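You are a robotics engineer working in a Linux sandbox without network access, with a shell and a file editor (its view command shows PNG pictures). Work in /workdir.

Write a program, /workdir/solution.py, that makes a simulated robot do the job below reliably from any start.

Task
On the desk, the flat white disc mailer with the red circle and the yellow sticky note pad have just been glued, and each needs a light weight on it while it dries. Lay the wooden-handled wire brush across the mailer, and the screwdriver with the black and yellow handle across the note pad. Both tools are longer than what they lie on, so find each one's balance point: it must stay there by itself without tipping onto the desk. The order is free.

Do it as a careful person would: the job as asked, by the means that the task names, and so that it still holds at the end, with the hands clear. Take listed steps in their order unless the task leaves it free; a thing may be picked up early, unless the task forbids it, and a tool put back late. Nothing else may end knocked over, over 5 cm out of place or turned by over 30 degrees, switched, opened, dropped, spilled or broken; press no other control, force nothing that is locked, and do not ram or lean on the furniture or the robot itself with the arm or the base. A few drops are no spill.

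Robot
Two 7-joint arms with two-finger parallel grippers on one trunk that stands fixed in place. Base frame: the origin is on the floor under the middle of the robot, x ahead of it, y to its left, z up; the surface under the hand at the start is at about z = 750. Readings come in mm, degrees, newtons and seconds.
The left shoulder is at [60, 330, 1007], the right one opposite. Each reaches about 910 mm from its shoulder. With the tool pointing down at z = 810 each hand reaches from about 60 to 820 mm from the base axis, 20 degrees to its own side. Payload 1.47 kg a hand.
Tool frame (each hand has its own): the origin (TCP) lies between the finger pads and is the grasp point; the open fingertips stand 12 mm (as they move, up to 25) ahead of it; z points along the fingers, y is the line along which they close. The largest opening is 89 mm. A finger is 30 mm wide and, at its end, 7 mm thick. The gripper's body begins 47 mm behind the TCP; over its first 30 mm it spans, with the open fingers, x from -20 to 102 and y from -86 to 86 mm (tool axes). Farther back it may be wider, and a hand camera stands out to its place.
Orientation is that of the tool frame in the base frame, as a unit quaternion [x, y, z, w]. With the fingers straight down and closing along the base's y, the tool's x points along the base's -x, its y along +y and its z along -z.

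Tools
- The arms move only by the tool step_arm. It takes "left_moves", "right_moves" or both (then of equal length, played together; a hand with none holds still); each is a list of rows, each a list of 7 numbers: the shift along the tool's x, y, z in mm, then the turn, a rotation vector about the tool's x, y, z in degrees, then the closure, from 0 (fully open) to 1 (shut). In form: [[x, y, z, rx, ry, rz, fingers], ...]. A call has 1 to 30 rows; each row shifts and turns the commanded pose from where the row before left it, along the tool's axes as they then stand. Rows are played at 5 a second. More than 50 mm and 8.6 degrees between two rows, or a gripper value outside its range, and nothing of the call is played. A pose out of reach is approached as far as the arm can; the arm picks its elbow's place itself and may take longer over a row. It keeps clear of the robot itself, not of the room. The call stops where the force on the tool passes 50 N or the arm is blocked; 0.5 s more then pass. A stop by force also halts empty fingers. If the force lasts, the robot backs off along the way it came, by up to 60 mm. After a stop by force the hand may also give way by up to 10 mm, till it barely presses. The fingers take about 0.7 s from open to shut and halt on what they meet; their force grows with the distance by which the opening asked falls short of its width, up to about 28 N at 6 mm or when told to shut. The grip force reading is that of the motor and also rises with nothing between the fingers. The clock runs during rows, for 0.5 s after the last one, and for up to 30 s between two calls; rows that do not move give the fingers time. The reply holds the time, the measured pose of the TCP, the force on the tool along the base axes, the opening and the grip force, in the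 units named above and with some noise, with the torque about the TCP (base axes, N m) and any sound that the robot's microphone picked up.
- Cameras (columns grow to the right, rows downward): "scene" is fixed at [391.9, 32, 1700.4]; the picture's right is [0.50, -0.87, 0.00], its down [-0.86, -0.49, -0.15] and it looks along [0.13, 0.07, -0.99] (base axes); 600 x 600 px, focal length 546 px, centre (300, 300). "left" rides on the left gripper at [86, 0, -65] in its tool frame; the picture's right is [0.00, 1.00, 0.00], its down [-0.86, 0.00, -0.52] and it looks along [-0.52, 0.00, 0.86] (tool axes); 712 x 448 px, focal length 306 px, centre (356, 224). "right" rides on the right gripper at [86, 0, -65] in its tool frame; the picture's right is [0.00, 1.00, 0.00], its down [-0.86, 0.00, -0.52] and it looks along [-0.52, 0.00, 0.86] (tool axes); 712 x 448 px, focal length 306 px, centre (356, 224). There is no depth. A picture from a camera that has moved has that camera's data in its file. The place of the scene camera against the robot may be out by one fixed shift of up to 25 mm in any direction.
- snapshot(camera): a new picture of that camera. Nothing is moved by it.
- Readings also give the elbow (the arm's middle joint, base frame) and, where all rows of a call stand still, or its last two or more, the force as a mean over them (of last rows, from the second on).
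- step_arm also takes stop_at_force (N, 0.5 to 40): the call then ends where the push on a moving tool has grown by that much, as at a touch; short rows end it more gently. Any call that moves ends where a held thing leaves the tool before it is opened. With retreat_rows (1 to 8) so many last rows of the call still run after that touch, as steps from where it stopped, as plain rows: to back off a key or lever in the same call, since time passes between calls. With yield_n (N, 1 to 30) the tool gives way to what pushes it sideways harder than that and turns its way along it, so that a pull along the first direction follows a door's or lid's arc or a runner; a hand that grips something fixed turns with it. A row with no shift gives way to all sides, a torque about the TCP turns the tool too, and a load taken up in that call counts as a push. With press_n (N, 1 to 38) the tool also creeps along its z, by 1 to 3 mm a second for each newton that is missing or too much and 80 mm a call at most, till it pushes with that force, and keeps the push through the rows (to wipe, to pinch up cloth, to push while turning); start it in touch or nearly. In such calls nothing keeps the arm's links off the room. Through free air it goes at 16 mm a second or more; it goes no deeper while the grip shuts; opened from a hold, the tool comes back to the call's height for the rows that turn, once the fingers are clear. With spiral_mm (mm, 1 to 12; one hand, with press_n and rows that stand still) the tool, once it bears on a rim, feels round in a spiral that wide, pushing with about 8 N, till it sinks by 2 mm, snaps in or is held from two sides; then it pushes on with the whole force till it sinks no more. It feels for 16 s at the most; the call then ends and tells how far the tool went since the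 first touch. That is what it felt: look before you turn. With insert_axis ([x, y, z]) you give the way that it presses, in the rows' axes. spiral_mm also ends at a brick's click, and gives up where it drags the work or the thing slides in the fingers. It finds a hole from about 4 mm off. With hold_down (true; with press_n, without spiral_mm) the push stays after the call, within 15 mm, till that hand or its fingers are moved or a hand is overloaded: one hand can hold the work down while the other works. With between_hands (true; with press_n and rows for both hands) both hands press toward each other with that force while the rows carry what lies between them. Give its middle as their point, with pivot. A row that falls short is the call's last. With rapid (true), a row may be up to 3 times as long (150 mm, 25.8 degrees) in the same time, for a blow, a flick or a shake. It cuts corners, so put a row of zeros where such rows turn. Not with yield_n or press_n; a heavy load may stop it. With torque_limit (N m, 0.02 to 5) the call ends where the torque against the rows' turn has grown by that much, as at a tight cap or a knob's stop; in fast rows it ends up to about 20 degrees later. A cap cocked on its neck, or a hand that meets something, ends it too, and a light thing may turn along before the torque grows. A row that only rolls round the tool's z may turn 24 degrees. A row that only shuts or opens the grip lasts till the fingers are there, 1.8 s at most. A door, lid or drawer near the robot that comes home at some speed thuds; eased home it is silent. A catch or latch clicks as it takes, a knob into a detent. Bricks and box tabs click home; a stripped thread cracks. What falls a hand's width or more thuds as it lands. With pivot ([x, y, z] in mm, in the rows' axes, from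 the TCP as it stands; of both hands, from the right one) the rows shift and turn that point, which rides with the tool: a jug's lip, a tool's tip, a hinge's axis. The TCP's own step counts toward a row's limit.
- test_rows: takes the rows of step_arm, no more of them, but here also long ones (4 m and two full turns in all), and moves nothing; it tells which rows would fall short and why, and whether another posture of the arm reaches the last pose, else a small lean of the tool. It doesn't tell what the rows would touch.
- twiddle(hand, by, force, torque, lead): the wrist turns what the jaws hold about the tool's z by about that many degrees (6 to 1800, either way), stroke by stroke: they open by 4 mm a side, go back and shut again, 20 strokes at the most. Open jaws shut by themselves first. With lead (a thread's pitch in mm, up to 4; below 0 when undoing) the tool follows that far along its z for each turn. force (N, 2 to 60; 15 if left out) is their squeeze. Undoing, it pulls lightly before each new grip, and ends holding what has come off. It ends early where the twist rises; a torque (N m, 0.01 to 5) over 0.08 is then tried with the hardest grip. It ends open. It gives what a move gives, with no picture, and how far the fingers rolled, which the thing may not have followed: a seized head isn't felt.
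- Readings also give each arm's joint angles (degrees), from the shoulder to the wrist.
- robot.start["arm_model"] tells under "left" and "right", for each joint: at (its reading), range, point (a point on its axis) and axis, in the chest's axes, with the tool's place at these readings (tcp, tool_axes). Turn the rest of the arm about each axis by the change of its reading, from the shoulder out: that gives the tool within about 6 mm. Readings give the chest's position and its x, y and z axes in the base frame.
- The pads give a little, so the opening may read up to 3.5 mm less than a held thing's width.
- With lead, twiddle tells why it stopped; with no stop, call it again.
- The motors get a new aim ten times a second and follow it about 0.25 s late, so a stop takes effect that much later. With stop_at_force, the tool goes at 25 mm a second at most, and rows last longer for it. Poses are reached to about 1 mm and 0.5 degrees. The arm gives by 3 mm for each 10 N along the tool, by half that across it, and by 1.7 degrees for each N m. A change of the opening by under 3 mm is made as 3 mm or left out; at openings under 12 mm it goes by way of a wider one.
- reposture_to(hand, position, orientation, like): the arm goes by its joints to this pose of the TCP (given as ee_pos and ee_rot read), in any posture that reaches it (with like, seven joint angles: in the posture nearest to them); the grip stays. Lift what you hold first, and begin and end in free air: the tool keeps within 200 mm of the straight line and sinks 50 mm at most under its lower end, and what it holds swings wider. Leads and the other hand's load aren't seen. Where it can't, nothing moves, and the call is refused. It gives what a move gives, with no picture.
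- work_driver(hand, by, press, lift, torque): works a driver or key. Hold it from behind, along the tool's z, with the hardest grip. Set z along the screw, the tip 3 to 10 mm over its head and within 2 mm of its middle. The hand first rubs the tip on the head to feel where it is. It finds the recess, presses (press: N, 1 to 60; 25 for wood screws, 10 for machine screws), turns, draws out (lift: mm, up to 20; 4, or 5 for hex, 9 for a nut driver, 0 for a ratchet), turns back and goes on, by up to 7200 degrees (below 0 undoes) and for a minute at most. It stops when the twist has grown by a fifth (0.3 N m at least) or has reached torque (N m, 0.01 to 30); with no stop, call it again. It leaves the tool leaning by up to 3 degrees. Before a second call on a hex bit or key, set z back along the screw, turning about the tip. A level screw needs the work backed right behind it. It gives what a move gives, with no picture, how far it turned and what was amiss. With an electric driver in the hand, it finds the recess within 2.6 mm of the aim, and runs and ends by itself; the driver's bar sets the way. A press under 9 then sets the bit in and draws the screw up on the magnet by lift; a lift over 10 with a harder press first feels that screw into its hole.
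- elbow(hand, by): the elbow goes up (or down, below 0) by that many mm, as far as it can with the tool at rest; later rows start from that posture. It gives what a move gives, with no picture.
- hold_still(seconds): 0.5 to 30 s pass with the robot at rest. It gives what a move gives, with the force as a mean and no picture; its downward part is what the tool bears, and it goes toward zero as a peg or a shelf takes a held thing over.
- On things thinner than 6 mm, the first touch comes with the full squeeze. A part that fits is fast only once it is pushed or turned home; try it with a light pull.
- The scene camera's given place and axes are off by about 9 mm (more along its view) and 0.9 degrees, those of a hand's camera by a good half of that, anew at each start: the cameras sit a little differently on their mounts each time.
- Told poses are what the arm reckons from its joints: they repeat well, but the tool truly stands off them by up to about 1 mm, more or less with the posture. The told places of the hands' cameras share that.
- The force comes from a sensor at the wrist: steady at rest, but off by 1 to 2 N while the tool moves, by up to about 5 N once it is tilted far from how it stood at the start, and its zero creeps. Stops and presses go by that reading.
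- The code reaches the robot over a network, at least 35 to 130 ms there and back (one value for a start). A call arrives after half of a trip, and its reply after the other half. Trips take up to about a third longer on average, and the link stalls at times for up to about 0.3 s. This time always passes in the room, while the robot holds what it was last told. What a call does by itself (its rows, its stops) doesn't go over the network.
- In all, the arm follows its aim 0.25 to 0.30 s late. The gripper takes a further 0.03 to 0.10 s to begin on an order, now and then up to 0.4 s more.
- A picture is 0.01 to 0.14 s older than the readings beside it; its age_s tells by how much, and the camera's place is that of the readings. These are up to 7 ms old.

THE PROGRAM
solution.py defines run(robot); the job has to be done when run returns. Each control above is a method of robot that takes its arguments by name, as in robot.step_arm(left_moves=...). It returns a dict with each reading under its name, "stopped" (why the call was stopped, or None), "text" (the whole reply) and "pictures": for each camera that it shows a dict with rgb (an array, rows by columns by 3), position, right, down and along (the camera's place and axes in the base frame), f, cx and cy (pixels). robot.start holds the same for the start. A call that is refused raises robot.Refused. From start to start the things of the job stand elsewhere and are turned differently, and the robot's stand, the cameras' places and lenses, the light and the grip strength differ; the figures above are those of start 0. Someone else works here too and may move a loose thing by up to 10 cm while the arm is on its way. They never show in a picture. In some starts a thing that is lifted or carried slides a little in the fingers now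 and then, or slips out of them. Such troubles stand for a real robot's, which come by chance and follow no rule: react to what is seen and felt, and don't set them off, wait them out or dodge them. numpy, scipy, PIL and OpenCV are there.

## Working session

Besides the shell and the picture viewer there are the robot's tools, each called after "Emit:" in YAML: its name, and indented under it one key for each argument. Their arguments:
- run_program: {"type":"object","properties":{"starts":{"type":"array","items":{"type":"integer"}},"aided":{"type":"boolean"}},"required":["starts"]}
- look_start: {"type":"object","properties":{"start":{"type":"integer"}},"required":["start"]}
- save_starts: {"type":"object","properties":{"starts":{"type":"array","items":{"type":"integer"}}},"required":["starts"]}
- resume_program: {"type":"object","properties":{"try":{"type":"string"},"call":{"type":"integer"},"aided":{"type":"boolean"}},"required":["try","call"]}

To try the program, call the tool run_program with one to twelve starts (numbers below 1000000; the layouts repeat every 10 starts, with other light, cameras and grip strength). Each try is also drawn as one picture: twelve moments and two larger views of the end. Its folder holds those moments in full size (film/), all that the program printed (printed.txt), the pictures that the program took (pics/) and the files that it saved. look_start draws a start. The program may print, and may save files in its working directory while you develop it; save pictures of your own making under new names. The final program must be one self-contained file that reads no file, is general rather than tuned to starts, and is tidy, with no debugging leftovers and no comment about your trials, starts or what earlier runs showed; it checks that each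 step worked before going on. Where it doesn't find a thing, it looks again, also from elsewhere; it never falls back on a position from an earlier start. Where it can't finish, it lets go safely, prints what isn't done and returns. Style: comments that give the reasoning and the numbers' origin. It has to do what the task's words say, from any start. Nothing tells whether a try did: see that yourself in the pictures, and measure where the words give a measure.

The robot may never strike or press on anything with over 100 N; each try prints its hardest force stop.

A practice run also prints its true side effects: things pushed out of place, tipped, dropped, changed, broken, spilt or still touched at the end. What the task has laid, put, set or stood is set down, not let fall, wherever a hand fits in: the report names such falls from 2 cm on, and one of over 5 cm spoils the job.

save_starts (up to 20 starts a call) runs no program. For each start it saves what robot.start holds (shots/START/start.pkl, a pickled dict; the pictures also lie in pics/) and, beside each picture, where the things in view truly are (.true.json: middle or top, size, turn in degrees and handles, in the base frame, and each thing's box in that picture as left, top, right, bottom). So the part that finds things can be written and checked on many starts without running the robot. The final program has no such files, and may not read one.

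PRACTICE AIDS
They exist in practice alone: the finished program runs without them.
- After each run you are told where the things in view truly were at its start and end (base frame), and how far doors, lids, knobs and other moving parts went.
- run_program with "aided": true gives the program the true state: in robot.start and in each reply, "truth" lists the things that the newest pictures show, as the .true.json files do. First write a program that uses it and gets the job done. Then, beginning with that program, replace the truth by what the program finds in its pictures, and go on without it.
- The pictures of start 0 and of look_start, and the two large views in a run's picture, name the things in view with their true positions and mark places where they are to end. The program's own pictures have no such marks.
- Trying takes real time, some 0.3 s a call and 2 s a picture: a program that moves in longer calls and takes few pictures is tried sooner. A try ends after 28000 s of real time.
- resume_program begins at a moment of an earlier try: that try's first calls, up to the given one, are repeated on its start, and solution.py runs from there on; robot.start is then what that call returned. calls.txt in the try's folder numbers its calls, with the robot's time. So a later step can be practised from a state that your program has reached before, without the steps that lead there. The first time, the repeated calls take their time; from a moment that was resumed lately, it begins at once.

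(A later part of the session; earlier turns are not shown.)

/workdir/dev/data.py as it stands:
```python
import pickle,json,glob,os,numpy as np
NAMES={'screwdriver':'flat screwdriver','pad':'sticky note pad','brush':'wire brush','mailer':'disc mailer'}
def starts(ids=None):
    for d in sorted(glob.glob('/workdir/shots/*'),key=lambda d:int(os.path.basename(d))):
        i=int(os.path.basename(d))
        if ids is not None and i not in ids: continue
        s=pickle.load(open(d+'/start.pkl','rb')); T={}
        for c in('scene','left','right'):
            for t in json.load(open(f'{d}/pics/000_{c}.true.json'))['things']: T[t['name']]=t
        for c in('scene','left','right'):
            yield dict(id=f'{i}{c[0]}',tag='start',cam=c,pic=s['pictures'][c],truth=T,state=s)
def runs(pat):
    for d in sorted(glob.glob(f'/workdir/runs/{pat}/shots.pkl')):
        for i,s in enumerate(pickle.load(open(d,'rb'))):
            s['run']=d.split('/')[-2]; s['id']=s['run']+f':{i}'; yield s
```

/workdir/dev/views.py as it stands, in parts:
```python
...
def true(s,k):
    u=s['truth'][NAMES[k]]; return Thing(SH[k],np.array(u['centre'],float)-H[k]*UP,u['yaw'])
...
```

View /workdir/runs/012_start102/film.png

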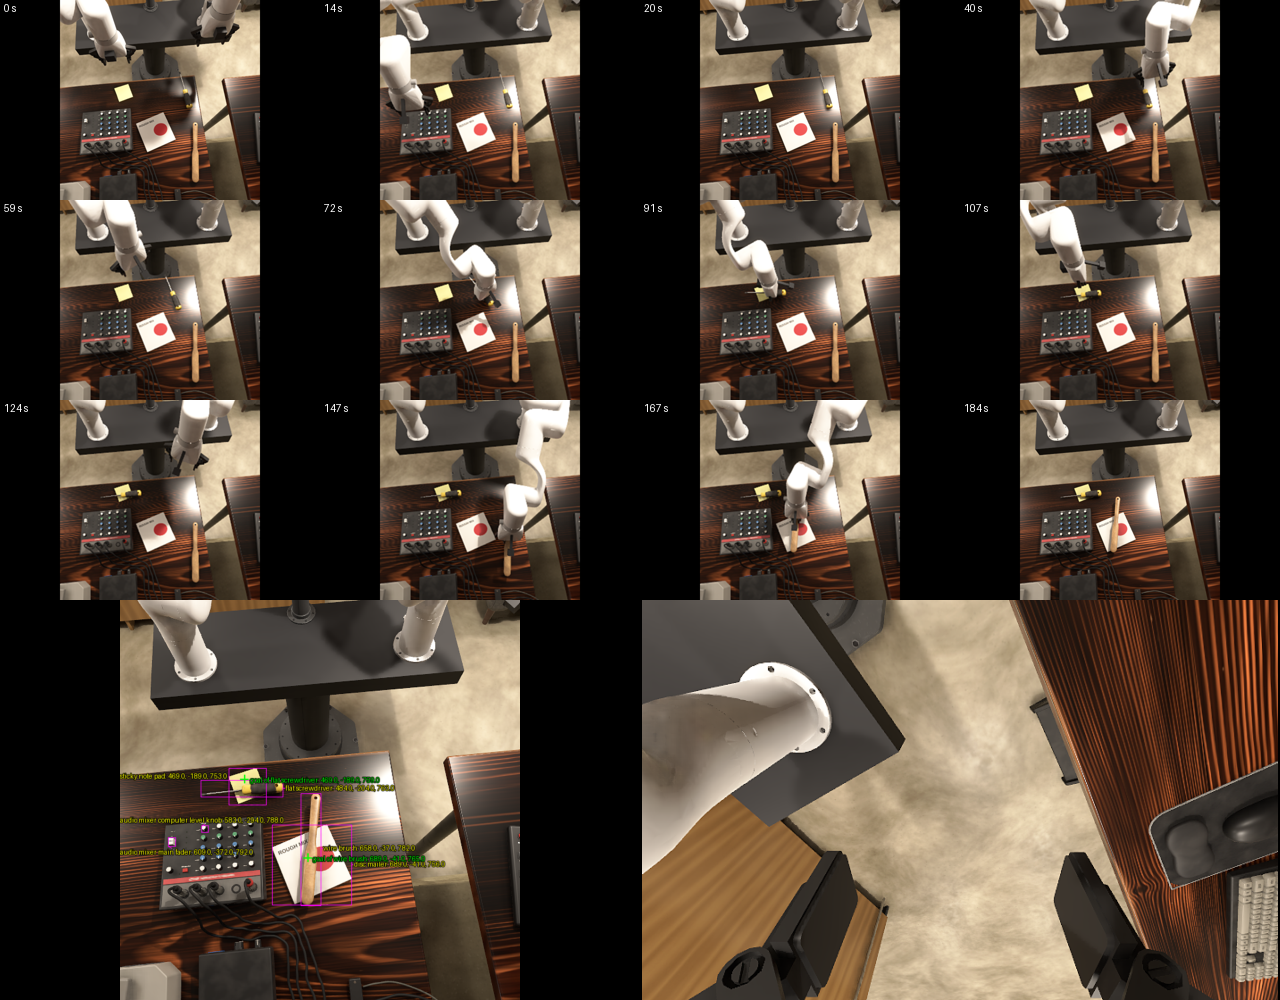

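```bash
cd /workdir; grep -n "" runs/012_start102/log.txt | sed -n 1,150p | cut -c1-190
```

```text
1:    2.5 l take_bearings/prepare/reposture [279.5, 449.6, 1079.7] F [0.3, 0.0, 0.0] w 88.7 [-28, -45, -1, 135, 0, 89, -88] 
2:  snap 0 left take_bearings/prepare/measure_mount/look
3:# measure_mount left [-6.6 -4.5 -5.6] (0.4s)
4:    4.6 r take_bearings/prepare/rise [431.9, -167.3, 1080.2] F [0.3, 0.4, 0.0] w 88.7 [82, -23, -48, 112, -17, 84, -141] 
5:    7.7 r take_bearings/prepare/reposture [279.7, -450.3, 1079.6] F [0.3, -0.2, 0.0] w 88.7 [-28, -45, 0, 135, 0, 89, -88] 
6:  snap 1 right take_bearings/prepare/measure_mount/look
7:# measure_mount right [ 1.2  2.8 -6.2] (0.5s)
8:  snap 2 scene take_bearings/scene
9:# find mixer [ 713.1 -267.3  750. ] 0.9 s=0.36 (0.7s)
10:    11.8 r take_bearings/inspect/look_down/move/reposture [469.9, -99.6, 1029.6] F [0.3, 0.0, 0.1] w 88.7 [27, -2, 2, 108, 0, 73, 0] 
11:    14.3 r take_bearings/inspect/look_down/move [623.5, -269.5, 971.0] F [-0.3, 0.0, 0.3] w 88.7 [15, 5, -8, 117, -3, 38, 9] 
12:  snap 3 right take_bearings/inspect/look_down/look
13:# find mixer [ 703.8 -274.   750. ] -0.4 s=0.41 (0.5s)
14:    17.5 r survey/scene/park [469.9, -99.7, 1031.5] F [0.0, 0.2, 0.0] w 88.7 [26, -2, 4, 108, 0, 74, 0] 
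15:    20.1 r survey/scene/park/reposture [279.5, -450.0, 1080.0] F [-0.1, 0.4, 0.1] w 88.7 [-28, -45, 0, 135, 0, 90, -88] 
16:  snap 4 scene survey/scene
17:# find screwdriver [477.  130.5 750. ] -172.2 s=0.33 (1.2s)
18:# find wire brush [798.8 138.4 750. ] -7.7 s=0.63 (1.1s)
19:# find disc mailer [684.6 -38.9 750. ] 108.7 s=0.74 (1.4s)
20:# find note pad [ 464.6 -191.   750. ] 16.4 s=0.68 (0.5s)
21:# choose ('left', -42, 33, 180, 0, 29) -> [ 445. -187.  756.] -149 slant 15 (0.4s)
22:    27.6 l inspect/look_down/move/reposture [470.1, 99.5, 1030.1] F [0.2, 0.1, 0.3] w 88.7 [26, -2, 4, 108, 0, 73, 0] 
23:    30.4 l inspect/look_down/move [464.8, -190.4, 970.3] F [0.2, -0.1, 0.1] w 88.7 [43, 23, 11, 93, -6, 44, 4] 
24:  snap 5 left inspect/look_down/look
25:# find note pad [ 470.  -189.1  750. ] 15.1 s=0.64 (0.6s)
26:    33.3 l find_curl/move [492.2, -216.4, 835.4] F [-0.2, 0.2, -0.1] w 88.7 [47, 56, 9, 54, -8, 70, 3] 
27:  snap 6 left find_curl/look
28:# find note pad [ 468.9 -188.6  750. ] 15.4 s=0.35 (0.7s)
29:# find_curl note pad [ 468.7 -188.8  750. ] -74.9 s=0.52 (1.2s)
30:    36.9 l inspect/look_down/rise [473.7, -192.9, 969.7] F [0.2, 0.0, 0.1] w 88.7 [47, 44, 10, 53, -7, 83, 3] 
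31:    40.0 l inspect/look_down/move [530.0, 138.2, 969.1] F [0.0, 0.2, -0.1] w 88.7 [30, -4, -4, 126, -17, 42, 44] 
32:  snap 7 left inspect/look_down/look
33:# find screwdriver [484.3 131.3 750. ] -173.7 s=0.38 (1.1s)
34:# lies_well False [-303.2  110.3    0. ] (0.0s)
35:# choose ('left', -42, 33, 180, 0, 29) -> [ 475. -168.  756.] 110 slant 5 (0.4s)
36:    44.0 l reach_for/move [526.0, 135.2, 829.2] F [-0.2, 0.1, -0.3] w 48.7 [26, 17, -3, 119, 1, 44, 29] 
37:  snap 8 left reach_for/look
38:# find screwdriver [485.3  65.8 750. ] -167.6 s=0.32 (0.8s)
39:# choose ('left', -42, 33, 180, 0, 29) -> [ 478. -168.  756.] 100 slant -5 (0.5s)
40:    47.0 l reach_for/move [526.5, 74.9, 828.2] F [-0.3, 0.1, -0.2] w 48.7 [33, 22, -4, 113, 2, 46, 40] 
41:  snap 9 left reach_for/look
42:# find screwdriver [489.8  63.  750. ] -167.0 s=0.34 (1.0s)
43:# choose ('right', -42, 33, 180, 0, 29) -> [ 482. -203.  756.] -90 slant 15 (0.5s)
44:    51.1 l reach_for/use/park/rise [526.3, 75.3, 970.6] F [0.2, -0.1, -0.2] w 48.7 [32, 12, -4, 102, 1, 66, 40] 
45:    53.3 l reach_for/use/park [470.7, 99.9, 1029.6] F [-0.1, 0.3, -0.2] w 88.7 [31, -2, -2, 108, 0, 73, 0] 
46:    55.9 l reach_for/use/park/reposture [280.0, 449.8, 1079.6] F [0.2, 0.1, 0.0] w 88.7 [-28, -45, 0, 135, 0, 89, -88] 
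47:    58.5 r reach_for/move/reposture [470.2, -99.5, 1029.8] F [0.3, 0.3, -0.2] w 88.7 [26, -2, 3, 108, 0, 73, 0] 
48:    60.8 r reach_for/move [529.8, 72.1, 970.8] F [-0.2, 0.3, 0.0] w 88.7 [39, 30, 2, 76, -1, 74, 28] 
49:    63.1 r reach_for/move [530.8, 72.7, 829.1] F [0.0, -0.2, -0.2] w 48.7 [38, 37, 3, 88, -2, 55, 28] 
50:    66.3 r take_hold/lower [531.2, 72.7, 777.9] F [-0.2, 0.1, 0.4] w 48.7 [39, 42, 2, 89, -2, 50, 29] 
51:    67.6 r take_hold/grip [530.8, 72.5, 778.3] F [-0.1, 0.2, 0.0] w 33.1 [39, 42, 2, 89, -2, 49, 29] 
52:  snap 10 right bring/look
53:    69.9 r bring/carry/move [531.7, 72.5, 807.2] F [0.2, 0.3, -1.0] w 33.1 [38, 39, 3, 88, -2, 53, 29] 
54:  snap 11 right bring/carry/look
55:# update -0.0 0 (0.1s)
56:    72.1 r bring/carry/move [519.6, 20.7, 806.6] F [-0.1, 0.2, -0.8] w 33.1 [32, 32, 6, 102, -4, 47, 10] 
57:  snap 12 right bring/carry/look
58:# update -0.0 0 (0.0s)
59:    73.6 r bring/carry/move [516.9, 7.2, 806.7] F [0.3, 0.1, -1.1] w 33.1 [31, 30, 6, 104, -4, 46, 5] 
60:  snap 13 right bring/carry/look
61:# update -0.0 0 (0.1s)
62:    75.0 r bring/carry/move [514.6, -5.0, 807.1] F [0.1, -0.3, -0.8] w 33.1 [29, 29, 7, 106, -5, 46, 0] 
63:  snap 14 right bring/carry/look
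64:# update -0.0 0 (0.1s)
65:    76.7 r bring/carry/move [512.1, -18.2, 807.0] F [-0.1, -0.2, -1.3] w 33.1 [28, 27, 8, 109, -5, 44, -5] 
66:  snap 15 right bring/carry/look
67:# update -0.0 0 (0.1s)
68:    78.4 r bring/carry/move [509.3, -31.7, 806.5] F [-0.2, -0.1, -1.0] w 33.1 [26, 26, 9, 111, -5, 44, -10] 
69:  snap 16 right bring/carry/look
70:# update -0.0 0 (0.1s)
71:    80.0 r bring/carry/move [506.2, -44.1, 807.1] F [0.0, 0.0, -1.2] w 33.1 [24, 24, 9, 114, -6, 43, -15] 
72:  snap 17 right bring/carry/look
73:# update -0.7 0 (0.1s)
74:    81.5 r bring/carry/move [504.0, -57.7, 806.3] F [0.1, 0.1, -1.0] w 33.1 [22, 22, 10, 116, -5, 41, -21] 
75:  snap 18 right bring/carry/look
76:# update -0.7 0 (0.1s)
77:    83.2 r bring/carry/move [501.0, -69.9, 806.2] F [-0.1, 0.1, -1.0] w 33.1 [21, 21, 10, 118, -6, 41, -25] 
78:  snap 19 right bring/carry/look
79:# update -0.7 0 (0.1s)
80:    84.9 r bring/carry/move [498.5, -84.0, 806.7] F [-0.4, 0.1, -0.7] w 33.1 [18, 20, 11, 121, -6, 40, -31] 
81:  snap 20 right bring/carry/look
82:# update -0.7 0 (0.1s)
83:    86.4 r bring/carry/move [495.4, -95.8, 806.2] F [-0.4, 0.0, -0.6] w 33.1 [17, 19, 11, 122, -6, 40, -36] 
84:  snap 21 right bring/carry/look
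85:# update -0.7 0 (0.1s)
86:    87.8 r bring/carry/move [493.5, -109.1, 805.8] F [-0.4, 0.1, -1.0] w 33.1 [15, 18, 12, 124, -5, 39, -42] 
87:  snap 22 right bring/carry/look
88:# update -0.7 0 (0.1s)
89:    89.5 r bring/carry/move [490.8, -122.8, 806.5] F [0.0, 0.0, -1.1] w 33.1 [14, 16, 12, 126, -6, 38, -47] 
90:  snap 23 right bring/carry/look
91:# update -1.1 0 (0.1s)
92:    91.2 r bring/carry/move [487.2, -134.7, 806.1] F [-0.2, 0.4, -0.7] w 32.8 [12, 15, 13, 128, -6, 37, -53] 
93:  snap 24 right bring/carry/look
94:# update -1.2 0 (0.1s)
95:    92.7 r bring/carry/move [484.8, -148.4, 805.5] F [0.2, 0.0, -1.2] w 32.5 [10, 14, 13, 129, -5, 38, -59] 
96:  snap 25 right bring/carry/look
97:# update -1.2 0 (0.1s)
98:    94.2 r bring/carry/move [482.5, -161.5, 805.6] F [0.0, -0.2, -1.3] w 32.5 [8, 12, 13, 132, -5, 36, -65] 
99:  snap 26 right bring/carry/look
100:# update 0.3 1 (0.1s)
101:# find note pad None (0.6s)
102:    99.9 r bring/set_down/lower [483.1, -160.6, 783.9] F [0.0, -0.1, 0.9] w 32.5 [9, 16, 13, 132, -6, 33, -64] stopped in row 22 (right hand): the force on the tool changed by as much as
103:    101.0 r bring/set_down/holds [483.1, -160.5, 783.9] F [-0.1, -0.2, 0.5] w 32.5 [9, 16, 13, 132, -6, 33, -64] 
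104:    102.2 r bring/set_down/grip [483.1, -160.5, 783.9] F [-0.2, -0.3, 0.2] w 40.3 [9, 16, 13, 132, -6, 33, -64] 
105:    104.7 r bring/set_down [483.0, -160.2, 833.4] F [0.2, -0.1, -0.3] w 40.3 [8, 9, 14, 130, -3, 41, -66] 
106:    107.0 r verify/look_down/rise [482.8, -160.2, 970.3] F [0.2, -0.2, -0.3] w 40.3 [7, -3, 14, 120, 1, 63, -69] 
107:    108.7 r verify/look_down/move [482.6, -147.8, 970.1] F [-0.2, -0.3, -0.4] w 88.7 [6, -6, 9, 125, 24, 58, -88] 
108:  snap 27 right verify/look_down/look
109:# find screwdriver [ 486.  -202.5  756. ] -89.3 s=0.39 (1.1s)
110:# find note pad [ 469.1 -188.8  750. ] -74.6 s=0.72 (0.6s)
111:# lies_well True [ 6.1 15.7  6. ] (0.0s)
112:    113.7 r survey/scene/park [470.1, -100.3, 1029.7] F [0.1, 0.2, -0.3] w 88.7 [6, -2, 23, 108, 1, 73, 0] 
113:    116.3 r survey/scene/park/reposture [279.9, -450.0, 1079.6] F [0.0, 0.3, 0.1] w 88.7 [-28, -45, -1, 135, 0, 89, -88] 
114:  snap 28 scene survey/scene
115:# find screwdriver [ 483.  -204.1  750. ] -86.9 s=0.38 (1.0s)
116:# find wire brush [799.1 138.4 750. ] -7.7 s=0.63 (1.1s)
117:# find disc mailer [684.6 -38.9 750. ] 108.7 s=0.74 (1.7s)
118:# find note pad [ 463.7 -192.1  750. ] 16.4 s=0.67 (0.5s)
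119:# choose ('left', -25, 21, 0, 16, 29) -> [650. -33. 762.] -10 (0.3s)
120:    124.0 l inspect/look_down/move/reposture [470.5, 99.9, 1029.9] F [0.0, 0.2, -0.1] w 88.7 [27, -1, 3, 108, 0, 74, 0] 
121:    126.7 l inspect/look_down/move [684.0, -38.6, 971.3] F [-0.1, 0.2, -0.2] w 88.7 [30, 37, 1, 71, -1, 52, 0] 
122:  snap 29 left inspect/look_down/look
123:# find disc mailer [690.1 -41.5 750. ] 107.7 s=0.64 (1.7s)
124:    130.9 l inspect/look_down/move [788.8, 140.9, 969.3] F [0.3, 0.1, 0.0] w 88.7 [18, 46, -5, 57, 2, 58, 6] 
125:  snap 30 left inspect/look_down/look
126:# find wire brush [806.1 133.7 750. ] -8.9 s=0.52 (1.5s)
127:# lies_well False [ 116. -195.    0.] (0.0s)
128:# choose ('left', -25, 21, 0, 16, 29) -> [656. -35. 762.] -10 (0.4s)
129:    135.2 l reach_for/move [781.9, 138.4, 828.6] F [0.2, 0.2, 0.3] w 37.1 [18, 54, -4, 64, 2, 46, 6] 
130:  snap 31 left reach_for/look
131:# find wire brush [799.9 134.  750. ] -8.9 s=0.46 (1.1s)
132:# choose ('left', -25, 21, 0, 16, 29) -> [656. -35. 762.] -10 (0.2s)
133:    138.1 l reach_for/move [774.8, 137.1, 829.4] F [0.3, 0.2, 0.3] w 37.1 [18, 52, -4, 67, 2, 45, 6] 
134:    141.3 l take_hold/lower [776.1, 138.6, 779.7] F [0.0, 0.3, 0.0] w 37.1 [18, 57, -4, 68, 2, 40, 6] 
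135:    142.8 l take_hold/grip [776.1, 138.6, 779.7] F [0.0, 0.2, 0.1] w 21.2 [18, 57, -4, 68, 2, 40, 6] 
136:  snap 32 left bring/look
137:    144.9 l bring/carry/move [775.1, 138.0, 800.9] F [0.2, 0.2, -1.5] w 21.2 [18, 54, -4, 68, 2, 42, 5] 
138:  snap 33 left bring/carry/look
139:# update 0.0 0 (0.0s)
140:    146.9 l bring/carry/move [746.3, 104.1, 800.6] F [0.1, 0.1, -1.4] w 21.2 [22, 50, -5, 76, 1, 38, 10] 
141:  snap 34 left bring/carry/look
142:# update 0.0 0 (0.0s)
143:    148.6 l bring/carry/move [732.0, 87.0, 801.1] F [0.4, 0.1, -1.3] w 21.2 [24, 49, -5, 78, 1, 37, 12] 
144:  snap 35 left bring/carry/look
145:# update 2.2 0 (0.1s)
146:    150.1 l bring/carry/move [732.1, 86.8, 803.6] F [0.1, 0.2, -1.2] w 21.2 [24, 49, -5, 78, 0, 38, 12] 
147:    151.6 l bring/carry/move [717.6, 70.8, 801.8] F [0.1, 0.3, -1.2] w 21.2 [26, 47, -5, 81, 0, 36, 14] 
148:  snap 36 left bring/carry/look
149:# update 2.2 0 (0.1s)
150:    153.2 l bring/carry/move [703.2, 53.0, 803.8] F [0.3, 0.2, -1.5] w 21.2 [28, 46, -6, 83, 0, 36, 16] 
```

```bash
cd /workdir; cat dev/show.py; python dev/show.py 012_start102 10,23,26,27 2 712; ls runs/012_start102 runs/012_start102/film
```

```text
import sys; sys.path.insert(0,'/workdir/dev')
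from data import *; from sheet import *
pat=sys.argv[1]; ids=[int(a) for a in sys.argv[2].split(',')]
S=list(runs(pat)); ims=[]
for i in ids:
    im=np.ascontiguousarray(S[i]['pic']['rgb']).copy(); cv2.putText(im,f"{i} {S[i]['tag']}",(5,18),0,0.55,(0,255,255),1); ims.append(im)
sheet(ims,'/tmp/s.png',int(sys.argv[3]) if len(sys.argv)>3 else 3,int(sys.argv[4]) if len(sys.argv)>4 else 560)
runs/012_start102:
calls.txt
film
film.png
log.txt
pics
printed.txt
shots.pkl
solution.py

runs/012_start102/film:
00_0s.png
01_14s.png
02_20s.png
03_40s.png
04_59s.png
05_72s.png
06_91s.png
07_107s.png
08_124s.png
09_147s.png
10_167s.png
11_184s.png
```

View /tmp/s.png

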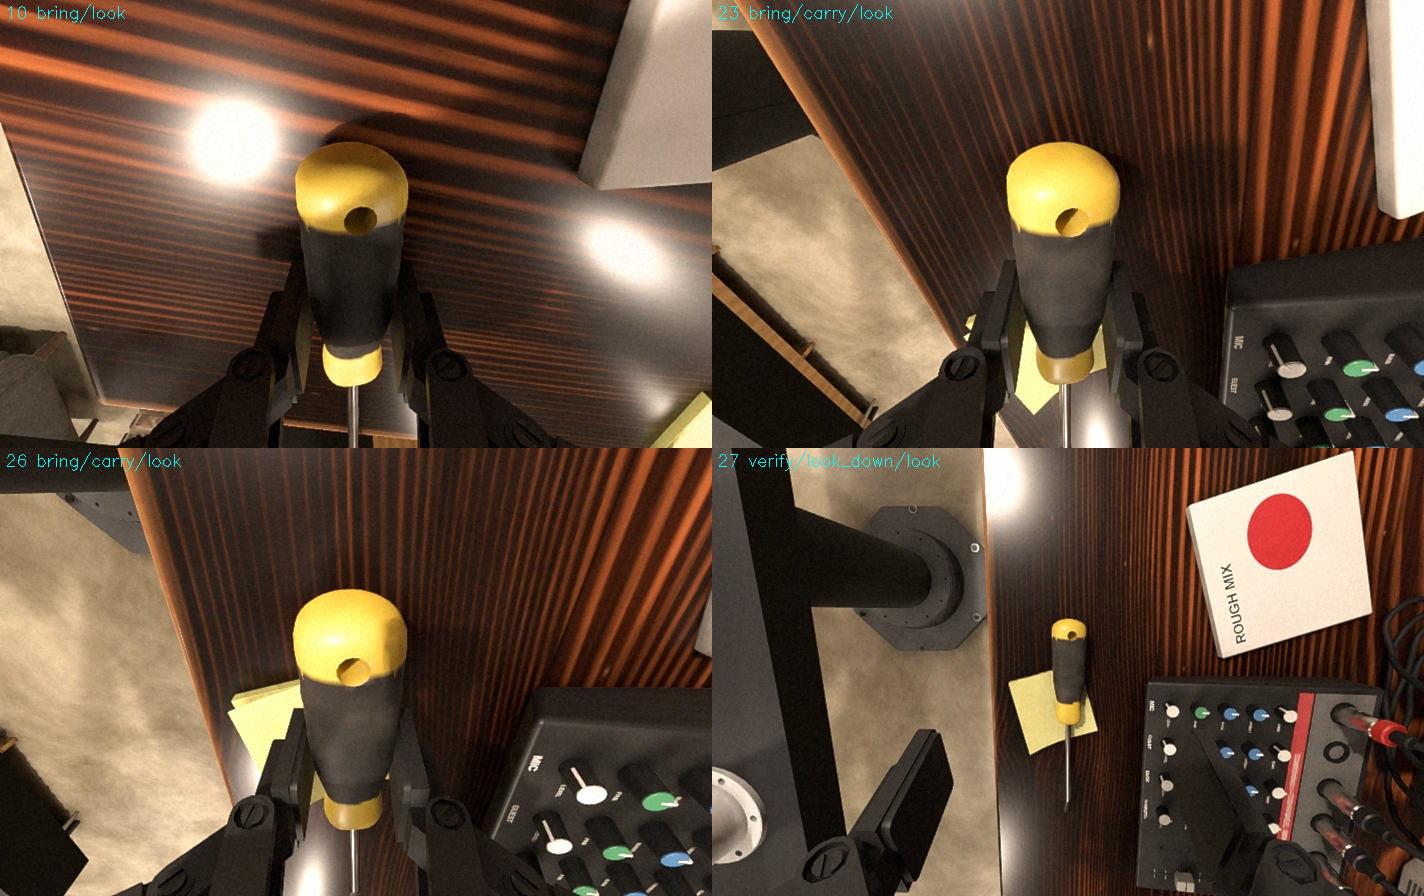

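```bash
cd /workdir
ls runs | tr '\n' ' '; for d in runs/00[2-5]*; do echo == $d; cat $d/printed.txt | cut -c1-220 | head -30; done
```

```text
002_start0 003_start3 003_start7 003_start8 004_start7 005_start10 006_start0 006_start1 007_start2 007_start3 007_start4 007_start5 007_start6 007_start7 007_start8 007_start9 008_start4 009_start11 009_start12 009_start13 009_start14 009_start15 009_start16 009_start19 009_start20 010_start12 010_start13 010_start15 010_start2 010_start20 010_start4 011_start13 011_start15 011_start17 011_start18 011_start21 011_start26 011_start29 011_start32 012_start100 012_start101 012_start102 012_start103 012_start104 012_start105 012_start106 012_start107 012_start108 012_start109 == runs/002_start0
['Refused', '__class__', '__delattr__', '__dict__', '__dir__', '__doc__', '__eq__', '__firstlineno__', '__format__', '__ge__', '__getattr__', '__getattribute__', '__getstate__', '__gt__', '__hash__', '__init__', '__init_
{'stopped': None, 'text': 'right hand would fall short: row 11, 12 (row 11: joint 7 at its end (1 is at the shoulder); short by 12.0 mm and 5.0 degrees; another posture of the arm reaches the last pose)', 'right hand wou
go [470.6 120.  900. ] t 3.0 None [468.8, 93.0, 917.5] F [-0.1, -0.2, 0.2] M [0.02, -0.01, 0.0] w 88.7 0.1 [-3.8, 83.2, 106.6, 86.2, -84.1, 106.8, -175.3] []
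t: 3.0
left_ee_pos: [455.8, 319.4, 1001.0]
left_ee_rot: [-0.001, 1.0, 0.0, 0.0]
left_wrist_force: [0.1, 0.0, 0.1]
left_moment: [0.01, 0.02, 0.0]
left_grip_width: 88.7
left_grip_force: 0.1
left_joint angles: [67.0, -29.9, -55.1, 126.0, -25.2, 73.8, -156.5]
left_elbow: [53.1, 456.9, 1276.1]
right_ee_pos: [468.8, 93.0, 917.5]
right_ee_rot: [-0.64, 0.768, 0.001, 0.001]
right_wrist_force: [-0.1, -0.2, 0.2]
right_moment: [0.02, -0.01, 0.0]
right_grip_width: 88.7
right_grip_force: 0.1
right_joint angles: [-3.8, 83.2, 106.6, 86.2, -84.1, 106.8, -175.3]
right_elbow: [351.9, -299.0, 1057.1]
right hand out of reach, approached as far as the arm can: row 11 (row 11: joint 7 at its end (1 is at the shoulder); short by 12.0 mm and 5.0 degrees)
right joints allow a turn about the tool's z of: [350.0, 0.0]
chest position: [0.1, -0.0, 1007.0]
chest axes: [[1.0, 0.0, 0.0], [0.0, 1.0, 0.0], [0.0, 0.0, 1.0]]
go [470.6 120.  830. ] t 3.9 None [468.7, 93.9, 914.5] F [-0.1, 0.0, 0.2] M [-0.01, -0.03, -0.01] w 88.7 0.1 [-1.8, 88.6, 111.9, 86.2, -90.3, 112.0, -175.1] []
hold 0.5 t 5.0 None [468.9, 93.6, 914.7] F [0.1, 0.2, 0.2] M [-0.04, 0.0, -0.01] w 88.7 0.1 [-1.8, 88.6, 111.9, 86.1, -90.2, 112.0, -175.1] []
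hold 1.0 t 6.5 None [468.9, 93.6, 914.7] F [0.1, 0.3, 0.1] M [-0.05, 0.0, -0.01] w 88.7 0.1 [-1.8, 88.6, 111.9, 86.1, -90.2, 112.0, -175.1] []
hold 1.0 t 8.1 None [468.9, 93.6, 914.7] F [0.1, 0.3, 0.2] M [-0.04, 0.0, -0.02] w 88.7 0.0 [-1.8, 88.6, 111.9, 86.1, -90.2, 112.0, -175.1] []
hold 3.0 t 11.6 None [468.9, 93.6, 914.7] F [0.1, 0.2, 0.1] M [-0.04, 0.01, -0.01] w 88.7 0.1 [-1.8, 88.6, 111.9, 86.1, -90.2, 112.0, -175.1] []
go [470.6 120.  779. ] t 12.4 None [468.9, 93.2, 913.6] F [0.0, 0.2, 0.1] M [-0.03, -0.02, -0.01] w 62.1 0.1 [-1.9, 88.7, 111.8, 86.2, -90.2, 111.9, -175.1] []
== runs/003_start3
== runs/003_start7
== runs/003_start8
== runs/004_start7
== runs/005_start10
```

```bash
cd /workdir; python - <<'E'
import json,glob
f=sorted(glob.glob('shots/0/pics/*scene*.true.json'))[0]
d=json.load(open(f))
t=d['things'] if isinstance(d,dict) else d
for x in t:
    if x['name'] in('flat screwdriver','wire brush','sticky note pad'): print(x)
print([k for k in d] if isinstance(d,dict) else '')
E
cat dev/base.py | head -120
```

```text
{'name': 'flat screwdriver', 'centre': [469.0, 165.0, 765.0], 'size': [214.0, 34.0, 31.0], 'yaw': 92.0, 'tilt': 0, 'foot_top_z': [750.0, 781.0], 'handles': [[472.0, 105.0, 765.0]], 'box': [198, 265, 312, 331]}
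{'name': 'sticky note pad', 'centre': [448.0, -13.0, 753.0], 'size': [76.0, 76.0, 6.0], 'yaw': -44.0, 'tilt': 0, 'foot_top_z': [750.0, 756.0], 'box': [311, 334, 369, 388]}
{'name': 'wire brush', 'centre': [742.0, 184.0, 770.0], 'size': [266.0, 30.0, 40.0], 'yaw': -10.0, 'tilt': 0, 'foot_top_z': [750.0, 790.0], 'handles': [[667.0, 198.0, 783.0]], 'box': [270, 93, 377, 212]}
['time_s', 'things']
import numpy as np, time, pickle
from scipy.spatial.transform import Rotation as Rot
def Rz(a): return Rot.from_euler('z',a,degrees=True).as_matrix()
def Ry(a): return Rot.from_euler('y',a,degrees=True).as_matrix()
def wrap(a): return (a+180)%360-180
DOWN=np.diag([1.,-1,-1])
def ori(psi,pitch=0): return Rz(psi)@Ry(-pitch)@DOWN
SH={'left':np.array([60,330,1007.]),'right':np.array([60,-330,1007.])}
def heading(h,p): return np.degrees(np.arctan2(p[1]-SH[h][1],p[0]-SH[h][0]))
class Bot:
    def __init__(s,robot):
        s.r=robot; s.last=robot.start; s.truth={}; s.note(robot.start); s.log=open('log.txt','w'); s.shots=[]
    def note(s,rep):
        if 'left_ee_pos' in rep: s.last=rep
        t=rep.get('truth') or []
        if isinstance(t,dict): t=t['things']
        for x in t: s.truth[x['name']]=x
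        return rep
    def pose(s,h): return np.array(s.last[h+'_ee_pos']),Rot.from_quat(s.last[h+'_ee_rot']).as_matrix()
    def rows(s,h,p1,psi,pitch,g,step=40,turn=8):
        p0,R0=s.pose(h); p1=np.array(p1,float)
        psi0=np.degrees(np.arctan2(R0[1,0],R0[0,0])); pit0=np.degrees(np.arcsin(R0[2,0]))
        sg=1 if h=='left' else -1
        e=heading(h,p0)+sg*s.last[h+'_joint angles'][6]; psi0=e+wrap(psi0-e)
        psi=heading(h,p1)+wrap(psi-heading(h,p1))
        n=int(max(1,np.ceil(np.linalg.norm(p1-p0)/step),np.ceil(np.hypot(psi-psi0,pitch-pit0)/turn)))
        out=[];R=R0
        for i in range(1,n+1):
            Rn=ori(psi0+(psi-psi0)*i/n,pit0+(pitch-pit0)*i/n)
            out.append([*map(float,R.T@(p1-p0)/n),*map(float,Rot.from_matrix(R.T@Rn).as_rotvec(degrees=True)),g]); R=Rn
        return out
    def go(s,h,p,psi,pitch,g,step=40,**k):
        rows=s.rows(h,p,psi,pitch,g,step)
        for i in range(0,len(rows),30):
            rep=s.note(s.r.step_arm(**{h+'_moves':rows[i:i+30]},**k))
            if rep['stopped']: break
        s.show(h,'go %s'%np.round(p,1)); return rep
    def grip(s,h,g,n=1):
        rep=s.note(s.r.step_arm(**{h+'_moves':[[0,0,0,0,0,0,g]]*n})); s.show(h,'grip %.2f'%g); return rep
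    def hold(s,h,t):
        rep=s.note(s.r.hold_still(seconds=t)); s.show(h,'hold %.1f'%t); return rep
    def snap(s,c,tag):
        rep=s.note(s.r.snapshot(camera=c))
        s.shots.append(dict(tag=tag,cam=c,pic=rep['pictures'][c],truth={k:dict(v) for k,v in s.truth.items()},state={k:v for k,v in s.last.items() if k.startswith(('left','right'))}))
        print('snap',tag,[(k[:6],v['centre'],v['yaw'],v['tilt'],v['foot_top_z']) for k,v in s.truth.items() if k in('flat screwdriver','wire brush','sticky note pad','disc mailer')],file=s.log)
    def save(s): pickle.dump(s.shots,open('shots.pkl','wb')); s.log.close()
    def show(s,h,tag):
        r=s.last
        print(tag,'t',r['t'],(r['stopped'] or '')[:70],r[h+'_ee_pos'],'F',r[h+'_wrist_force'],'M',r[h+'_moment'],'w',r[h+'_grip_width'],r[h+'_grip_force'],np.round(r[h+'_joint angles']).astype(int).tolist() if tag[:2]=='go' else '',file=s.log)
    def park(s,h):
        sg=1 if h=='left' else -1
        s.go(h,[300,sg*450,1080],-sg*70,0,0)
        s.note(s.r.reposture_to(hand=h,position=[300,sg*450,1080],orientation=Rot.from_matrix(ori(-sg*70)).as_quat().tolist(),like=[-27,-40,0,130,0,90,-97])); s.show(h,'go repost')
```

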